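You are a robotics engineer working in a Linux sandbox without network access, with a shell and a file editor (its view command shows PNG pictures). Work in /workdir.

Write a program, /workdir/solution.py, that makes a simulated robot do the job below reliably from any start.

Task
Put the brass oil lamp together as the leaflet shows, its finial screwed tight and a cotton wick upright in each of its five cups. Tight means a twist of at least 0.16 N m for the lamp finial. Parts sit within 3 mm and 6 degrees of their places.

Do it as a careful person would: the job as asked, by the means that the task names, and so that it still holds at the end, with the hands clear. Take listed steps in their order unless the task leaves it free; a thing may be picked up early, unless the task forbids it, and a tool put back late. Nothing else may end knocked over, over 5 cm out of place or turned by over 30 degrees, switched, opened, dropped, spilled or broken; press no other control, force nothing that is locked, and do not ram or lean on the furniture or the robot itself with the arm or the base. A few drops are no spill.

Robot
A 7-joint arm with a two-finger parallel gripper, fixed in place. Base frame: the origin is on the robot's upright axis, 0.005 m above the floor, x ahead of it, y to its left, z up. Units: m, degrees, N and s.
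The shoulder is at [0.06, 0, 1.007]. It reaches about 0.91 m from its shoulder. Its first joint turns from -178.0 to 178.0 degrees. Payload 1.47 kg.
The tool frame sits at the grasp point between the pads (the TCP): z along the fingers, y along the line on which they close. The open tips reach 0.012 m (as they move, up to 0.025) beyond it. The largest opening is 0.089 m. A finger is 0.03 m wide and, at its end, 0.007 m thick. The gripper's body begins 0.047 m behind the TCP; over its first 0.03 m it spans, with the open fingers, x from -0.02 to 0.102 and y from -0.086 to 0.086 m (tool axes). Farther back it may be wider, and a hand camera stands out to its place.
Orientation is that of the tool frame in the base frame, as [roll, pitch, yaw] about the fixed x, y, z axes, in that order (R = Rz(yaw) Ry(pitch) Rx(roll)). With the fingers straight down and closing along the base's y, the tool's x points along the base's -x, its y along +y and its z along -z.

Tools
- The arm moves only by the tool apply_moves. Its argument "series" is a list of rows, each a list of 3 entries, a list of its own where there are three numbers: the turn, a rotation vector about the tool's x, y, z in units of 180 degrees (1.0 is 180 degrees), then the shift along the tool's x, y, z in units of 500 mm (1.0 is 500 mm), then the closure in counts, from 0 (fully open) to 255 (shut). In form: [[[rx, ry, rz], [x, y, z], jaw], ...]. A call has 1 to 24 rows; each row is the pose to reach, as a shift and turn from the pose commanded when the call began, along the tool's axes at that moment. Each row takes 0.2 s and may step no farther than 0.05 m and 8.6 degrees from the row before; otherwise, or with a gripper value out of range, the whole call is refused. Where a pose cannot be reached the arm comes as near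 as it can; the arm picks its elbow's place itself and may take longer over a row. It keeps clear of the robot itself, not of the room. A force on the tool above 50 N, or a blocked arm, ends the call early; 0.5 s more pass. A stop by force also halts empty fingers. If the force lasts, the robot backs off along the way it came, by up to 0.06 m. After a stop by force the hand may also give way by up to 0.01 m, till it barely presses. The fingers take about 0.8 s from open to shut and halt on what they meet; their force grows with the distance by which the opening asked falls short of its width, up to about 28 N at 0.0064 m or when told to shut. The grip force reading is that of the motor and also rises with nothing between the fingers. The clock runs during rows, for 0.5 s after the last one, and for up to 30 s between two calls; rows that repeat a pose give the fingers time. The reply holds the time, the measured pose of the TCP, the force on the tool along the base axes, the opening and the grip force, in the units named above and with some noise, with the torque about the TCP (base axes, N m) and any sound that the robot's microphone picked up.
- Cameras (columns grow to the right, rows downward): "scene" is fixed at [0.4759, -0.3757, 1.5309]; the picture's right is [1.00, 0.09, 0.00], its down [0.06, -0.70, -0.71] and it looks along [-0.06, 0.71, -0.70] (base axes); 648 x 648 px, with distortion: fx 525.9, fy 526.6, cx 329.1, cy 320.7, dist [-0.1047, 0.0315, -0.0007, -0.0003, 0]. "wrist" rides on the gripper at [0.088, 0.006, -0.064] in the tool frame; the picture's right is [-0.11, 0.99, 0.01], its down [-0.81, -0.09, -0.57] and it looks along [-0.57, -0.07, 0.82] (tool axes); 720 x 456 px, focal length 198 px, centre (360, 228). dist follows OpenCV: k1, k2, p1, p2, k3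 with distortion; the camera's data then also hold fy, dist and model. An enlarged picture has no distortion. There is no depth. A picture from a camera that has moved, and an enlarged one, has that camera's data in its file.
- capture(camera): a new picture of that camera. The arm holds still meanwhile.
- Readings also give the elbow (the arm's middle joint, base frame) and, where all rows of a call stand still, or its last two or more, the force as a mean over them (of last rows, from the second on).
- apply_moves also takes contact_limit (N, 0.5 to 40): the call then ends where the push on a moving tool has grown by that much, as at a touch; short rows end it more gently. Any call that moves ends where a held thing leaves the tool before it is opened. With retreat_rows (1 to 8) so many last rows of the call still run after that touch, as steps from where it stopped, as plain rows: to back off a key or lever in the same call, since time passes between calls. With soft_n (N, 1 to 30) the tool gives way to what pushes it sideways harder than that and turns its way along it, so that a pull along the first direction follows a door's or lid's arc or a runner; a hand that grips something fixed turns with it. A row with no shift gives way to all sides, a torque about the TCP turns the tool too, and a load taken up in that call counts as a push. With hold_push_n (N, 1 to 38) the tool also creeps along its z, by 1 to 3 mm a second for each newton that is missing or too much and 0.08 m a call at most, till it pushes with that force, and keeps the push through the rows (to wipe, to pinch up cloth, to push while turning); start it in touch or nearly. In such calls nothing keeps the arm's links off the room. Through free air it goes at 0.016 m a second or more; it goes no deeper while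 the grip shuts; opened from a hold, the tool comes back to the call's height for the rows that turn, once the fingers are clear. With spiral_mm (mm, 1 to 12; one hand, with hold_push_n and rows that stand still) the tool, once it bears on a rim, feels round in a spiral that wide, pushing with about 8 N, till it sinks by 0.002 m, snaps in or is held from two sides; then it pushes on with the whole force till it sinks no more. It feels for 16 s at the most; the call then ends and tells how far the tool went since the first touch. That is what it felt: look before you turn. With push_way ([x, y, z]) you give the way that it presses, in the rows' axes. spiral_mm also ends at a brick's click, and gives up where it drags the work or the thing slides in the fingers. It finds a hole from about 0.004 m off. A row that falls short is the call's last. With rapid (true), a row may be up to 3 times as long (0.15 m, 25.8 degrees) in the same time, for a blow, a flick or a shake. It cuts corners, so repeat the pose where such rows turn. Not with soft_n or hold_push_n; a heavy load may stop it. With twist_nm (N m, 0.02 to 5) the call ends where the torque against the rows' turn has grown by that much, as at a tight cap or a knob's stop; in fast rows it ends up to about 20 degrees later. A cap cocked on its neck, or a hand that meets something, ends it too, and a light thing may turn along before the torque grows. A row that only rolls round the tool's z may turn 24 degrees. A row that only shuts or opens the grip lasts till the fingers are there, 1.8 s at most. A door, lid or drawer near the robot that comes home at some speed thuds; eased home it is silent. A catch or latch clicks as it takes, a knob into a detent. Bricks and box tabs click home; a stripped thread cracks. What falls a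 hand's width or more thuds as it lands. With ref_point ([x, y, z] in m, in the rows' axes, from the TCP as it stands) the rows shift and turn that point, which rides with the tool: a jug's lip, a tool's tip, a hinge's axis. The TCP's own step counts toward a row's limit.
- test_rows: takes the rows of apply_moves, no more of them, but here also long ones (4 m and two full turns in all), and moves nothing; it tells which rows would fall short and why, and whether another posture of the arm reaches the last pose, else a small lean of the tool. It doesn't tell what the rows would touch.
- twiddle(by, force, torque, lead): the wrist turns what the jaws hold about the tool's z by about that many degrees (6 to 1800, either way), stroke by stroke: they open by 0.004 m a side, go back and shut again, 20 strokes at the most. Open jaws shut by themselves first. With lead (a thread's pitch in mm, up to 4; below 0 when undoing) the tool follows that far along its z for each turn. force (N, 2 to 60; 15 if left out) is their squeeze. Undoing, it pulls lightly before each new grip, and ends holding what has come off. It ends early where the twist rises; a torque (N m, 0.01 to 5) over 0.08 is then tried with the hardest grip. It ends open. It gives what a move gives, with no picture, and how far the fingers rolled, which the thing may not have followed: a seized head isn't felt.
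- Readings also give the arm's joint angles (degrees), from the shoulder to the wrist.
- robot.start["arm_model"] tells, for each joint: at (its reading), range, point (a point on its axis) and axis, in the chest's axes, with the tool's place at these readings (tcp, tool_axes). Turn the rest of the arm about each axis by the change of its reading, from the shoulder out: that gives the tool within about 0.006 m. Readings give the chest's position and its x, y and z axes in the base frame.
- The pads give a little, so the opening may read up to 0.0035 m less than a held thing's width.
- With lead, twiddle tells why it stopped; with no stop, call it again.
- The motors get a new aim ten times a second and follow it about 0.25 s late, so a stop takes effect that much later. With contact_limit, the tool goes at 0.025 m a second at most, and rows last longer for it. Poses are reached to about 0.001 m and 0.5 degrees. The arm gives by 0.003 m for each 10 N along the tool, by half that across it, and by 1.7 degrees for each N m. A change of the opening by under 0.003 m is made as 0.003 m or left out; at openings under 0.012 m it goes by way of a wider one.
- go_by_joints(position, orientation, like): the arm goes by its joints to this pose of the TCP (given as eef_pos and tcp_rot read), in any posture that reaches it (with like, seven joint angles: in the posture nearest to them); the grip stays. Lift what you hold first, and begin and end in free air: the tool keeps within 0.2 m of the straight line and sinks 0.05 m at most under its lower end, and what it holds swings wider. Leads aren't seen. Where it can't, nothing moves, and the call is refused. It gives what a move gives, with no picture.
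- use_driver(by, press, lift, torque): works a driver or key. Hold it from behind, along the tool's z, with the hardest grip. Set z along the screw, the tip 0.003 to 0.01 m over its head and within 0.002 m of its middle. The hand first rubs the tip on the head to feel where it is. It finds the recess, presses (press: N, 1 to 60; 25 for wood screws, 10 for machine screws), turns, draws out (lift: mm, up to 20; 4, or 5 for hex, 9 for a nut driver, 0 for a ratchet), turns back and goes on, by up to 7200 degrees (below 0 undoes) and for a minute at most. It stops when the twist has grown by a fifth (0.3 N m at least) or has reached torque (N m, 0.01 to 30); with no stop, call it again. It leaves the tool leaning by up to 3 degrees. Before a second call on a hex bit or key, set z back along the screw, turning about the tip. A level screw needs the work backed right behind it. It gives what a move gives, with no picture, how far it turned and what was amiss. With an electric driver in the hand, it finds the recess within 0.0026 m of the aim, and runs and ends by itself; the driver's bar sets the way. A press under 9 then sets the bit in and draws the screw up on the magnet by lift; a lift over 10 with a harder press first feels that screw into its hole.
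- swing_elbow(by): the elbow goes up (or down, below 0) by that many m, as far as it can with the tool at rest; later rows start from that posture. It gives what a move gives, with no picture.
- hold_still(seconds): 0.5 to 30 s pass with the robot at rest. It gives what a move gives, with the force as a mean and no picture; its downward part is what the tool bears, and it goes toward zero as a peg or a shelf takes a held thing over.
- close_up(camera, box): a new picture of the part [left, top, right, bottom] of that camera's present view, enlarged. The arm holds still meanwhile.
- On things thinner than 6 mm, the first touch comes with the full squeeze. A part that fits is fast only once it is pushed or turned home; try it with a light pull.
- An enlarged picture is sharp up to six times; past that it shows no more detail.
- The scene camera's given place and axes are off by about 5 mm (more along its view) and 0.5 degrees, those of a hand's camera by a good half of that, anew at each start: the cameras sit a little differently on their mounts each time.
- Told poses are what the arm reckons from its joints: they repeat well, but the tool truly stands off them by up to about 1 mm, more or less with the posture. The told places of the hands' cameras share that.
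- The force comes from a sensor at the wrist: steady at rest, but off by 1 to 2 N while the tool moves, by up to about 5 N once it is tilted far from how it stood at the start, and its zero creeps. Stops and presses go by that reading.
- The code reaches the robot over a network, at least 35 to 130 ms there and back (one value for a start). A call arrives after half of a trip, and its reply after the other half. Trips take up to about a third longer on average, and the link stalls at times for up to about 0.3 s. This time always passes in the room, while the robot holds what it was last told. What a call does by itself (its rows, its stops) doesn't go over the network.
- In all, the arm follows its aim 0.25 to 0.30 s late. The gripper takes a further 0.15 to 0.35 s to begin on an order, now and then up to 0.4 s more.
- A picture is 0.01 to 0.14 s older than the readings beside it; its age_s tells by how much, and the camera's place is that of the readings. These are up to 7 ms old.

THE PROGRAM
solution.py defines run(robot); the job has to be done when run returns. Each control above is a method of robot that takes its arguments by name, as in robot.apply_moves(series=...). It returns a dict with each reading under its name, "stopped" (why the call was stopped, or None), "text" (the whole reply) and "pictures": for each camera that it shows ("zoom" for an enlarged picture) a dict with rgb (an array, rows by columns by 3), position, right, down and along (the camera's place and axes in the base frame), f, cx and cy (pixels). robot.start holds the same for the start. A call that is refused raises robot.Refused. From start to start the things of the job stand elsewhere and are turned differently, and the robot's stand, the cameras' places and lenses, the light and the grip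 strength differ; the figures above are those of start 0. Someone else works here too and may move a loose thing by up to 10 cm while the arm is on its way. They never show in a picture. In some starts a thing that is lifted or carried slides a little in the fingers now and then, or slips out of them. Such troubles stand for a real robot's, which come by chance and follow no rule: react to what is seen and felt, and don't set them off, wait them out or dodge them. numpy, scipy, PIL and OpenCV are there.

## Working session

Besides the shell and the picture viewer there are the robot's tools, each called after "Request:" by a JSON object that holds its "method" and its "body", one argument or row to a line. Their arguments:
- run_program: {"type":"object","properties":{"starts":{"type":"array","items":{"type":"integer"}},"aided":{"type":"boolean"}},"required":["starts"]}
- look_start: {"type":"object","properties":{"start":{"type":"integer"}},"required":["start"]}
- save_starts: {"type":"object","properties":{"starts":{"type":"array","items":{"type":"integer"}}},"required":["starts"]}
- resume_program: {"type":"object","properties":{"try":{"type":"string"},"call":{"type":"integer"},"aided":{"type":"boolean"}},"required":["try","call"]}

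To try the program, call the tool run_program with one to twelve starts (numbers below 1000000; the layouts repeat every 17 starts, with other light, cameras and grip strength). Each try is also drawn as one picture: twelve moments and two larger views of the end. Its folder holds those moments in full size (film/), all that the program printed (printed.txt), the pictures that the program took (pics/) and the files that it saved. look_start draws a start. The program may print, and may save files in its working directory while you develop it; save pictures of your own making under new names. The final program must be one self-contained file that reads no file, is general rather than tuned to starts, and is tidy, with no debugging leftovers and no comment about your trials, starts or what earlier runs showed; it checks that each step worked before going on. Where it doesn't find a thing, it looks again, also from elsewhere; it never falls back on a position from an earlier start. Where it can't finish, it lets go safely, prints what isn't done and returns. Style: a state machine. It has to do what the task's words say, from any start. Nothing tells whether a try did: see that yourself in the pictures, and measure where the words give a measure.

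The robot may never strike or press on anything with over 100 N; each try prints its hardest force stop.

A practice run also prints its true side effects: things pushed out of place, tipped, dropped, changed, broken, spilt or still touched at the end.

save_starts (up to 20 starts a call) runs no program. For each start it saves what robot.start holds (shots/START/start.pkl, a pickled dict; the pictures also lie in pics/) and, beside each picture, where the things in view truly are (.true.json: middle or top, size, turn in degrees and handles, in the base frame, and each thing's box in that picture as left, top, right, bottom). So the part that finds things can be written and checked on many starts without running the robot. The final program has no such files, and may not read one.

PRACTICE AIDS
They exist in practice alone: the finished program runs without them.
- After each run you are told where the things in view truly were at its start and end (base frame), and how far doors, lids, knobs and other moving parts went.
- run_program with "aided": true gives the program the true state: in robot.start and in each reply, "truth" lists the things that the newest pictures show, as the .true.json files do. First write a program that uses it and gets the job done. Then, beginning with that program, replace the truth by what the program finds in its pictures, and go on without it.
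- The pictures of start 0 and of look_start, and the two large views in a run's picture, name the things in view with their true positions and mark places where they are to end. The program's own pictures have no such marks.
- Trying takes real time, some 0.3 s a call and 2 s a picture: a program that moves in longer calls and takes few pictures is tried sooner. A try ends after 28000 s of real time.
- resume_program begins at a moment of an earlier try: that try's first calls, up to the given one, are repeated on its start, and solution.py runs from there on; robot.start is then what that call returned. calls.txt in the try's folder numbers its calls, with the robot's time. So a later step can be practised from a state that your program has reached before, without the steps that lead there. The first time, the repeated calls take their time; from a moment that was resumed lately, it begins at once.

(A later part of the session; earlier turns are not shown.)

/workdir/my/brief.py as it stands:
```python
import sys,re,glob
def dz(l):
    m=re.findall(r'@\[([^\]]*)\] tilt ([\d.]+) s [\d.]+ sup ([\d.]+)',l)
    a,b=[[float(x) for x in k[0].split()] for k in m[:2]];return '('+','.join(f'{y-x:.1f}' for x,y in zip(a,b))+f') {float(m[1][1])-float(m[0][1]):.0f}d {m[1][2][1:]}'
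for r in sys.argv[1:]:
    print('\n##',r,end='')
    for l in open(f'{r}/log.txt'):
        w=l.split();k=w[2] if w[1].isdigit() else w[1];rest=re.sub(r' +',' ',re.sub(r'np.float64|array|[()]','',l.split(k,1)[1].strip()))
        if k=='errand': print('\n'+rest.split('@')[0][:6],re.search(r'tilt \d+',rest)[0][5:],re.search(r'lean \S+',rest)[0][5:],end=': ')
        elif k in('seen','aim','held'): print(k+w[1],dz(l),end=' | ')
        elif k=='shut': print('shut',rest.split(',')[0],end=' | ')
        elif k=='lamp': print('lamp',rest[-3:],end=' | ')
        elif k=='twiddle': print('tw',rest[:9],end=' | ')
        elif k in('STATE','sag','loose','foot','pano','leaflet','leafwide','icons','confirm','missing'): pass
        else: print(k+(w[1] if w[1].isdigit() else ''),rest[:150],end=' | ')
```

Request:
{"method": "run_program", "body": {
  "starts": [37,55,42,44,46,48,49,50]
}}

```text
start 37: the program ran to its end; ended at 475 s after 533 calls; force stops 0; side effects: none; picture: runs/032_start37/film.png
truly, at the start (base frame, m): lamp foot middle [0.335, 0.369, 0.854], turned 31.0 degrees; lamp bell middle [0.173, 0.618, 0.776], turned 174.0 degrees; wide lamp collar middle [0.161, 0.466, 0.767], turned -127.0 degrees; lamp vase middle [0.333, 0.679, 0.765], turned 148.0 degrees; narrow lamp collar middle [0.192, 0.724, 0.767], turned -69.0 degrees; lamp neck middle [0.076, 0.611, 0.774], turned -77.0 degrees; lamp oil dish middle [0.567, 0.191, 0.777], turned -1.0 degrees; cotton wick middle [0.429, 0.272, 0.761], turned 44.0 degrees; cotton wick middle [0.418, 0.023, 0.774], turned -27.0 degrees; cotton wick middle [0.5, -0.007, 0.774], turned -42.0 degrees; cotton wick middle [0.315, 0.121, 0.761], turned 19.0 degrees; cotton wick middle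 [0.425, 0.102, 0.774], turned -147.0 degrees; lamp finial middle [0.045, 0.478, 0.774], turned 150.0 degrees; lamp wick board middle [0.508, 0.14, 0.754], turned -56.0 degrees
truly, at the end (base frame, m): lamp foot middle [0.335, 0.368, 0.854], turned 31.0 degrees; lamp bell middle [0.335, 0.368, 0.792], turned -173.0 degrees; wide lamp collar middle [0.335, 0.368, 0.815], turned -169.0 degrees; lamp vase middle [0.327, 0.692, 0.765], turned -113.0 degrees; narrow lamp collar middle [0.192, 0.724, 0.767], turned -69.0 degrees; lamp neck middle [0.076, 0.611, 0.774], turned -77.0 degrees; lamp oil dish middle [0.567, 0.191, 0.777], turned -1.0 degrees; cotton wick middle [0.429, 0.272, 0.761], turned 44.0 degrees; cotton wick middle [0.418, 0.023, 0.774], turned -27.0 degrees; cotton wick middle [0.5, -0.007, 0.774], turned -42.0 degrees; cotton wick middle [0.315, 0.121, 0.761], turned 19.0 degrees; cotton wick middle [0.425, 0.102, 0.774], turned -147.0 degrees; lamp finial middle [0.047, 0.481, 0.774], turned 63.0 degrees
Setback: the vase can't be gripped.
Setback: the vase can't be gripped.
Setback: the vase can't be gripped.
Setback: the vase can't be gripped.
Setback: the vase can't be gripped.
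Setback: the vase can't be gripped.
Setback: the vase can't be gripped.
Setback: the vase can't be gripped.
Setback: the vase can't be gripped.
Setback: the vase can't be gripped.
Setback: the vase can't be gripped.
Not done: the vase isn't in its place; the narrow collar isn't in its place; the neck isn't in its place; the oil dish isn't in its place; the finial isn't in its place; the wick isn't in its place; the wick isn't in its place; the wick isn't in its place; the wick isn't in its place; the wick isn't in its place.

start 55: the program ran to its end; ended at 1164 s after 912 calls; force stops 0; side effects: samai vase was dropped, not set down; picture: runs/032_start55/film.png
truly, at the start (base frame, m): lamp foot middle [0.458, 0.007, 0.843], turned 64.0 degrees; lamp bell middle [0.495, 0.418, 0.764], turned 64.0 degrees; wide lamp collar middle [0.464, 0.262, 0.755], turned 121.0 degrees; lamp vase middle [0.401, 0.364, 0.774], turned 96.0 degrees; narrow lamp collar middle [0.617, 0.356, 0.755], turned 60.0 degrees; lamp neck middle [0.391, 0.423, 0.762], turned 35.0 degrees; lamp oil dish middle [0.475, -0.186, 0.765], turned 177.0 degrees; cotton wick middle [0.444, -0.11, 0.762], turned -39.0 degrees; cotton wick middle [0.247, -0.091, 0.743], turned 84.0 degrees; cotton wick middle [0.335, -0.277, 0.762], turned 17.0 degrees; cotton wick middle [0.284, -0.16, 0.762], turned 160.0 degrees; cotton wick middle [0.372, -0.255, 0.762], turned 151.0 degrees; lamp finial middle [0.309, 0.273, 0.762], turned -145.0 degrees; lamp stem board middle [0.469, 0.32, 0.742], turned -87.0 degrees; oil lamp leaflet middle [0.752, 0.045, 0.862], turned -86.0 degrees; lamp wick board middle [0.409, -0.219, 0.742], turned -96.0 degrees
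truly, at the end (base frame, m): lamp foot middle [0.459, 0.007, 0.843], turned 64.0 degrees; lamp bell middle [0.459, 0.007, 0.78], turned -39.0 degrees; wide lamp collar middle [0.458, 0.007, 0.803], turned -173.0 degrees; lamp vase middle [0.458, 0.007, 0.836], turned 63.0 degrees; narrow lamp collar middle [0.459, 0.007, 0.869], turned 24.0 degrees; lamp neck middle [0.459, 0.007, 0.89], turned -76.0 degrees; lamp oil dish middle [0.456, 0.002, 0.921], turned 150.0 degrees; cotton wick middle [0.453, 0.059, 0.931], turned -31.0 degrees; cotton wick middle [0.51, 0.029, 0.931], turned -127.0 degrees; cotton wick middle [0.407, 0.017, 0.931], turned 47.0 degrees; cotton wick middle [0.495, -0.035, 0.931], turned 133.0 degrees; cotton wick middle [0.433, -0.04, 0.931], turned -172.0 degrees; lamp finial middle [0.459, 0.007, 0.963], turned -5.0 degrees; lamp wick board middle [0.409, -0.219, 0.742], turned -96.0 degrees
Setback: a part slipped out of the fingers.
Setback: a part slipped out of the fingers.
Setback: a part slipped out of the fingers.
The lamp is put together.

start 42: the program ran to its end; ended at 2365 s after 2965 calls; force stops 0; side effects: samai wick was dropped, not set down; picture: runs/032_start42/film.png
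truly, at the start (base frame, m): lamp foot middle [0.351, 0.243, 0.846], turned 31.0 degrees; lamp bell middle [0.126, 0.325, 0.768], turned -50.0 degrees; wide lamp collar middle [0.171, 0.375, 0.759], turned 36.0 degrees; lamp vase middle [0.296, 0.52, 0.777], turned -141.0 degrees; narrow lamp collar middle [0.113, 0.559, 0.759], turned 108.0 degrees; lamp neck middle [0.219, 0.582, 0.766], turned 6.0 degrees; lamp oil dish middle [0.605, 0.223, 0.769], turned -85.0 degrees; cotton wick middle [0.512, 0.326, 0.753], turned 97.0 degrees; cotton wick middle [0.512, 0.005, 0.765], turned -85.0 degrees; cotton wick middle [0.595, 0.063, 0.765], turned -169.0 degrees; cotton wick middle [0.461, 0.019, 0.753], turned 128.0 degrees; cotton wick middle [0.504, 0.042, 0.765], turned -67.0 degrees; lamp finial middle [0.084, 0.501, 0.765], turned -19.0 degrees; oil lamp leaflet middle [0.554, 0.564, 0.87], turned -52.0 degrees; lamp wick board middle [0.576, 0.133, 0.745], turned -39.0 degrees; lamp stem board middle [0.147, 0.486, 0.745], turned -51.0 degrees
truly, at the end (base frame, m): lamp foot middle [0.351, 0.243, 0.846], turned 31.0 degrees; lamp bell middle [0.351, 0.243, 0.783], turned -85.0 degrees; wide lamp collar middle [0.351, 0.243, 0.806], turned 27.0 degrees; lamp vase middle [0.351, 0.243, 0.839], turned -150.0 degrees; narrow lamp collar middle [0.351, 0.244, 0.872], turned 70.0 degrees; lamp neck middle [0.351, 0.243, 0.893], turned -8.0 degrees; lamp oil dish middle [0.353, 0.248, 0.924], turned -24.0 degrees; cotton wick middle [0.312, 0.277, 0.934], turned 99.0 degrees; cotton wick middle [0.373, 0.292, 0.934], turned -19.0 degrees; cotton wick middle [0.306, 0.216, 0.934], turned -143.0 degrees; cotton wick middle [0.34, 0.179, 0.751], turned -35.0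 degrees; cotton wick middle [0.404, 0.237, 0.934], turned 4.0 degrees; lamp finial middle [0.351, 0.243, 0.965], turned 134.0 degrees
Setback: a part slipped out of the fingers.
Setback: a part slipped out of the fingers.
Setback: the wick isn't to be seen.
Setback: the fingers missed the wick.
Setback: the wick isn't where it was.
Setback: go_by_joints was refused: it found no way there; nothing moved.
Setback: the wick isn't to be seen.
Setback: the wick isn't to be seen.
Setback: the fingers missed the wick.
Setback: the wick isn't to be seen.
Setback: the fingers missed the wick.
Setback: go_by_joints was refused: it found no way there; nothing moved.
Setback: the wick isn't to be seen.
Setback: the wick isn't to be seen.
Not done: the wick isn't in its place.

start 44: the program ran to its end; ended at 991 s after 658 calls; force stops 0; side effects: none; picture: runs/032_start44/film.png
truly, at the start (base frame, m): lamp foot middle [0.411, 0.002, 0.863], turned 146.0 degrees; lamp bell middle [0.582, 0.341, 0.777], turned -126.0 degrees; wide lamp collar middle [0.357, 0.209, 0.767], turned -17.0 degrees; lamp vase middle [0.531, 0.257, 0.787], turned 87.0 degrees; narrow lamp collar middle [0.426, 0.196, 0.767], turned -164.0 degrees; lamp neck middle [0.456, 0.245, 0.775], turned 110.0 degrees; lamp oil dish middle [0.484, -0.249, 0.778], turned -81.0 degrees; cotton wick middle [0.356, -0.138, 0.774], turned 51.0 degrees; cotton wick middle [0.567, -0.154, 0.774], turned 99.0 degrees; cotton wick middle [0.5, -0.349, 0.774], turned -26.0 degrees; cotton wick middle [0.322, -0.293, 0.774], turned 118.0 degrees; cotton wick middle [0.348, -0.345, 0.774], turned 61.0 degrees; lamp finial middle [0.407, 0.392, 0.774], turned 38.0 degrees; lamp stem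 board middle [0.499, 0.286, 0.753], turned -93.0 degrees
truly, at the end (base frame, m): lamp foot middle [0.411, 0.002, 0.863], turned 146.0 degrees; lamp bell middle [0.411, 0.002, 0.795], turned 180.0 degrees; wide lamp collar middle [0.411, 0.002, 0.82], turned -32.0 degrees; lamp vase middle [0.411, 0.002, 0.855], turned 51.0 degrees; narrow lamp collar middle [0.411, 0.002, 0.89], turned 169.0 degrees; lamp neck middle [0.411, 0.002, 0.913], turned 80.0 degrees; lamp oil dish middle [0.416, -0.001, 0.946], turned -114.0 degrees; cotton wick middle [0.355, -0.009, 0.957], turned 28.0 degrees; cotton wick middle [0.464, -0.022, 0.957], turned 92.0 degrees; cotton wick middle [0.45, 0.045, 0.957], turned 45.0 degrees; cotton wick middle [0.406, -0.055, 0.957], turned 82.0 degrees; cotton wick middle [0.382, 0.051, 0.957], turned 53.0 degrees; lamp finial middle [0.411, 0.002, 0.99], turned -17.0 degrees; lamp stem board middle [0.499, 0.286, 0.753], turned -93.0 degrees
Setback: a part slipped out of the fingers.
Setback: the wick doesn't go into its cup.
The lamp is put together.

start 46: the program ran to its end; ended at 965 s after 689 calls; force stops 0; side effects: none; picture: runs/032_start46/film.png
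truly, at the start (base frame, m): lamp foot middle [0.331, 0.276, 0.864], turned -19.0 degrees; lamp bell middle [0.246, 0.604, 0.775], turned 156.0 degrees; wide lamp collar middle [0.171, 0.585, 0.765], turned -130.0 degrees; lamp vase middle [0.354, 0.48, 0.786], turned 151.0 degrees; narrow lamp collar middle [0.07, 0.551, 0.765], turned -114.0 degrees; lamp neck middle [0.079, 0.412, 0.773], turned -151.0 degrees; lamp oil dish middle [0.588, 0.151, 0.776], turned -37.0 degrees; cotton wick middle [0.511, 0.231, 0.772], turned -146.0 degrees; cotton wick middle [0.496, -0.075, 0.772], turned -110.0 degrees; cotton wick middle [0.504, 0.049, 0.772], turned 150.0 degrees; cotton wick middle [0.402, 0.061, 0.772], turned -131.0 degrees; cotton wick middle [0.519, 0.008, 0.772], turned -98.0 degrees; lamp finial middle [0.063, 0.516, 0.772], turned 34.0 degrees; lamp stem board middle [0.195, 0.497, 0.752], turned -61.0 degrees; oil lamp leaflet middle [0.59, 0.521, 0.875], turned -33.0 degrees
truly, at the end (base frame, m): lamp foot middle [0.329, 0.277, 0.864], turned -20.0 degrees; lamp bell middle [0.329, 0.277, 0.795], turned 113.0 degrees; wide lamp collar middle [0.329, 0.277, 0.82], turned -167.0 degrees; lamp vase middle [0.329, 0.276, 0.857], turned 137.0 degrees; narrow lamp collar middle [0.329, 0.276, 0.893], turned 142.0 degrees; lamp neck middle [0.329, 0.277, 0.916], turned 117.0 degrees; lamp oil dish middle [0.33, 0.282, 0.951], turned -8.0 degrees; cotton wick middle [0.276, 0.302, 0.961], turned -163.0 degrees; cotton wick middle [0.287, 0.233, 0.961], turned -56.0 degrees; cotton wick middle [0.357, 0.222, 0.961], turned -115.0 degrees; cotton wick middle [0.338, 0.335, 0.961], turned -63.0 degrees; cotton wick middle [0.388, 0.285, 0.961],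 turned -57.0 degrees; lamp finial middle [0.329, 0.277, 0.996], turned -166.0 degrees; lamp stem board middle [0.195, 0.497, 0.752], turned -61.0 degrees
Setback: the wick doesn't go into its cup.
Setback: the wick doesn't go into its cup.
The lamp is put together.

start 48: the program ran to its end; ended at 919 s after 605 calls; force stops 0; side effects: none; picture: runs/032_start48/film.png
truly, at the start (base frame, m): lamp foot middle [0.414, -0.064, 0.851], turned 80.0 degrees; lamp bell middle [0.562, 0.333, 0.762], turned 108.0 degrees; wide lamp collar middle [0.322, 0.176, 0.745], turned 163.0 degrees; lamp vase middle [0.512, 0.198, 0.773], turned -162.0 degrees; narrow lamp collar middle [0.465, 0.322, 0.752], turned -165.0 degrees; lamp neck middle [0.397, 0.242, 0.76], turned -97.0 degrees; lamp oil dish middle [0.475, -0.348, 0.763], turned 117.0 degrees; cotton wick middle [0.526, -0.193, 0.748], turned -164.0 degrees; cotton wick middle [0.302, -0.246, 0.76], turned -28.0 degrees; cotton wick middle [0.406, -0.46, 0.76], turned 49.0 degrees; cotton wick middle [0.305, -0.355, 0.76], turned -52.0 degrees; cotton wick middle [0.33, -0.457, 0.76], turned -125.0 degrees; lamp finial middle [0.661, 0.285, 0.745], turned 48.0 degrees; lamp wick board middle [0.428, -0.365, 0.739], turned -90.0 degrees
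truly, at the end (base frame, m): lamp foot middle [0.414, -0.064, 0.851], turned 80.0 degrees; lamp bell middle [0.414, -0.063, 0.782], turned 55.0 degrees; wide lamp collar middle [0.414, -0.063, 0.807], turned 134.0 degrees; lamp vase middle [0.414, -0.064, 0.843], turned 162.0 degrees; narrow lamp collar middle [0.413, -0.064, 0.879], turned 129.0 degrees; lamp neck middle [0.413, -0.063, 0.902], turned -169.0 degrees; lamp oil dish middle [0.409, -0.065, 0.936], turned 108.0 degrees; cotton wick middle [0.413, -0.123, 0.947], turned -156.0 degrees; cotton wick middle [0.358, -0.082, 0.947], turned 31.0 degrees; cotton wick middle [0.449, -0.016, 0.947], turned 140.0 degrees; cotton wick middle [0.38, -0.016, 0.947], turned -26.0 degrees; cotton wick middle [0.47, -0.08, 0.947], turned -78.0 degrees; lamp finial middle [0.414, -0.064, 0.981], turned -148.0 degrees; lamp stem board middle [0.486, 0.212, 0.739], turned -91.0 degrees
The lamp is put together.

start 49: the program ran to its end; ended at 912 s after 610 calls; force stops 0; side effects: none; picture: runs/032_start49/film.png
truly, at the start (base frame, m): lamp foot middle [0.425, 0.041, 0.843], turned 113.0 degrees; lamp bell middle [0.446, 0.256, 0.762], turned -5.0 degrees; wide lamp collar middle [0.269, 0.238, 0.745], turned -36.0 degrees; lamp vase middle [0.548, 0.268, 0.772], turned 108.0 degrees; narrow lamp collar middle [0.427, 0.425, 0.753], turned 132.0 degrees; lamp neck middle [0.424, 0.336, 0.76], turned 6.0 degrees; lamp oil dish middle [0.592, -0.187, 0.763], turned -15.0 degrees; cotton wick middle [0.459, -0.098, 0.76], turned 110.0 degrees; cotton wick middle [0.279, -0.116, 0.748], turned -124.0 degrees; cotton wick middle [0.375, -0.266, 0.76], turned -43.0 degrees; cotton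 wick middle [0.329, -0.154, 0.76], turned 109.0 degrees; cotton wick middle [0.504, -0.274, 0.76], turned 13.0 degrees; lamp finial middle [0.261, 0.379, 0.751], turned 138.0 degrees; oil lamp leaflet middle [0.709, 0.141, 0.861], turned -85.0 degrees; lamp wick board middle [0.456, -0.202, 0.74], turned -86.0 degrees; lamp stem board middle [0.423, 0.336, 0.74], turned -82.0 degrees
truly, at the end (base frame, m): lamp foot middle [0.425, 0.04, 0.843], turned 113.0 degrees; lamp bell middle [0.425, 0.04, 0.779], turned -107.0 degrees; wide lamp collar middle [0.426, 0.041, 0.802], turned -41.0 degrees; lamp vase middle [0.425, 0.041, 0.836], turned 72.0 degrees; narrow lamp collar middle [0.425, 0.04, 0.869], turned 90.0 degrees; lamp neck middle [0.425, 0.04, 0.891], turned -24.0 degrees; lamp oil dish middle [0.42, 0.043, 0.922], turned 60.0 degrees; cotton wick middle [0.447, -0.01, 0.932], turned 87.0 degrees; cotton wick middle [0.385, 0.003, 0.932], turned -167.0 degrees; cotton wick middle [0.434, 0.094, 0.932], turned 82.0 degrees; cotton wick middle [0.377, 0.069, 0.932], turned -126.0 degrees; cotton wick middle [0.478, 0.047, 0.932], turned 53.0 degrees; lamp finial middle [0.425, 0.04, 0.965], turned -76.0 degrees; lamp stem board middle [0.423, 0.336, 0.74], turned -82.0 degrees; oil lamp leaflet middle [0.709, 0.141, 0.861], turned -85.0 degrees
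The lamp is put together.

start 50: the program ran to its end; ended at 931 s after 616 calls; force stops 0; side effects: none; picture: runs/032_start50/film.png
truly, at the start (base frame, m): lamp foot middle [0.42, 0.361, 0.837], turned -92.0 degrees; lamp bell middle [0.229, 0.629, 0.759], turned -85.0 degrees; wide lamp collar middle [0.263, 0.732, 0.75], turned 42.0 degrees; lamp vase middle [0.074, 0.505, 0.768], turned 170.0 degrees; narrow lamp collar middle [0.095, 0.59, 0.75], turned 50.0 degrees; lamp neck middle [0.165, 0.433, 0.757], turned 156.0 degrees; lamp oil dish middle [0.672, 0.279, 0.76], turned 137.0 degrees; cotton wick middle [0.53, 0.264, 0.756], turned 118.0 degrees; cotton wick middle [0.613, 0.038, 0.756], turned -133.0 degrees; cotton wick middle [0.662, 0.085, 0.756], turned 39.0 degrees; cotton wick middle [0.487, 0.207, 0.756], turned 119.0 degrees; cotton wick middle [0.748, 0.196, 0.756], turned -55.0 degrees; lamp finial middle [0.251, 0.423, 0.749], turned -44.0 degrees; lamp wick board middle [0.653, 0.218, 0.737], turned -45.0 degrees
truly, at the end (base frame, m): lamp foot middle [0.421, 0.361, 0.837], turned -92.0 degrees; lamp bell middle [0.421, 0.361, 0.774], turned -79.0 degrees; wide lamp collar middle [0.421, 0.361, 0.797], turned 60.0 degrees; lamp vase middle [0.42, 0.362, 0.83], turned 116.0 degrees; narrow lamp collar middle [0.421, 0.362, 0.862], turned 8.0 degrees; lamp neck middle [0.421, 0.361, 0.883], turned 72.0 degrees; lamp oil dish middle [0.418, 0.356, 0.914], turned 156.0 degrees; cotton wick middle [0.46, 0.325, 0.924], turned 105.0 degrees; cotton wick middle [0.467, 0.387, 0.924], turned -134.0 degrees; cotton wick middle [0.399, 0.313, 0.924], turned 99.0 degrees; cotton wick middle [0.369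, 0.366, 0.924], turned 91.0 degrees; cotton wick middle [0.409, 0.413, 0.924], turned 5.0 degrees; lamp finial middle [0.421, 0.361, 0.955], turned -169.0 degrees; lamp wick board middle [0.653, 0.218, 0.737], turned -45.0 degrees
The lamp is put together.
```

```bash
cd /workdir && wc -l src/*.py && python3 my/brief.py runs/032_start55 | head -150
```

```text
   113 src/a_head.py
   346 src/b_shapes.py
   159 src/c_view.py
   118 src/d_fit.py
   216 src/e_arm.py
   267 src/f_plan.py
   128 src/g_table.py
   194 src/h_find.py
   227 src/i_scout.py
   212 src/j_skills.py
   169 src/k_job.py
  2149 total

## runs/032_start55
finial 89 70: seen10 (0.3,1.5,0.3) 1d .55 | shut 0.5 | held11 (-0.3,0.2,-0.2) -2d .58 | lamp .77 | 
bell 0 -50: seen16 (0.1,0.6,1.0) 0d .81 | shut 0.1 | aim17 (0.1,0.3,0.6) 0d .84 | held18 (-0.3,0.1,0.3) -0d .84 | stop 7.0, 2.7, [ 0.17, 0.01, -0.09] | stop 7.0, 2.7, [ 0.25, 0.07, -0.06] | lamp .75 | 
wide c 0 -50: seen20 (-0.7,0.8,0.3) 0d .91 | shut -0.9 | aim21 (-0.3,0.3,0.4) 0d .86 | held22 (0.9,0.0,1.0) 4d .73 | stop 7.0, 2.3, [-0.04, -0.13, 1.85] | lamp .70 | 
vase 0 -50: seen24 (-0.7,0.2,0.6) 0d .81 | shut -0.1 | aim25 (-0.5,1.0,-2.0) 0d .62 | held26 (3.5,0.2,2.8) 1d .79 | SETBACK a part slipped out of the fingers | lamp .66 | 
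narrow 0 -40: seen31 (0.5,0.7,0.6) 0d .94 | shut -0.9 | aim32 (0.8,0.7,0.5) 0d .74 | held33 (-0.6,0.1,0.0) -0d .76 | stop 7.0, 2.4, [-0.4 , -0.09, 0.91] | lamp .67 | 
neck 0 -50: seen35 (0.4,0.6,0.9) 0d .83 | shut -0.5 | SETBACK a part slipped out of the fingers | lamp .73 | 
neck 0 -40: seen38 (-0.4,0.2,0.4) 0d .90 | shut -0.8 | SETBACK a part slipped out of the fingers | lamp .73 | 
neck 90 -60: seen41 (-0.3,0.4,0.0) -0d .81 | shut -0.5 | aim42 (0.7,0.8,1.0) 0d .69 | held43 (-0.3,0.1,0.5) -0d .61 | stop 7.0, 2.6, [-0.28, -2.1 , 1.07] | stop 7.0, 2.5, [-2.41, -0.82, 1.29] | stop 7.0, 2.5, [-2.11, 0.42, 1.22] | stop 7.0, 2.5, [-0.09, -0.01, 0.76] | lamp .68 | 
oil di 0 0: seen45 (0.2,0.7,1.0) 0d .63 | shut -0.2 | aim46 (-0.3,0.4,-0.4) 0d .55 | held47 (0.1,0.0,-0.2) -0d .65 | stop 7.0, 3.9, [ 0.1 , -0.12, 0.09] | stop 7.0, 3.9, [0.03, 0.04, 0.12] | lamp .57 | 
finial 0 0: seen49 (-0.4,1.0,0.1) 0d .68 | shut 0.5 | aim50 (0.1,0.6,0.1) 0d .51 | held51 (0.0,0.0,-0.4) -0d .67 | stop 12.0, 3.7, [-0.34, 1.26, 0.73] | stop 12.0, 3.7, [-0.46, -0.15, 0.74] | stop 12.0, 3.6, [ 2.17, -0.52, 0.3 ] | stop 12.0, 3.6, [ 2.09, -0.59, 0.42] | stop 12.0, 3.6, [-0.56, 0.07, 0.67] | stop 12.0, 3.5, [-0.06, 1.67, 0.59] | perch 4.536 | lamp .64 | finial53 finial@[459.2 7.1 971.6] tilt 0.5 s 0.944 sup 0.74 | tw None, 'ti | tw None, 'ti | tw 'the twis | lamp .62 | 
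wick 90 -120: seen55 (0.5,0.2,-0.1) -0d .61 | shut -0.6 | held56 (-0.1,0.1,0.2) -2d .73 | lamp .67 | 
wick 96 100: seen59 (0.0,0.8,0.0) -0d .90 | shut -0.6 | aim60 (0.7,0.8,19.7) 0d .54 | held61 (-0.1,-1.2,0.0) -1d .19 | held62 (-7.3,1.2,-0.6) 4d .46 | lamp .66 | 
wick 0 -40: seen64 (-0.9,0.7,0.1) 0d .79 | shut -0.2 | aim65 (-0.7,0.1,18.1) 0d .43 | held66 (0.2,-0.1,-0.1) -1d .76 | lamp .66 | 
wick 0 0: seen68 (0.0,0.7,0.1) 0d .88 | shut -0.2 | aim69 (0.1,0.4,18.5) 0d .69 | held70 (-0.1,0.0,-0.1) -0d .82 | lamp .66 | 
wick 0 0: seen72 (-0.1,1.1,0.0) 0d .85 | shut -0.2 | aim73 (-0.1,0.3,18.4) 0d .66 | held74 (-0.2,0.1,-0.2) 0d .82 | lamp .65 | 
wick 0 -10: seen76 (0.1,0.8,0.1) 0d .66 | shut -0.2 | aim77 (-0.3,0.2,18.3) 0d .61 | held78 (-0.4,0.1,-0.5) 1d .78 | lamp .64 | 
```

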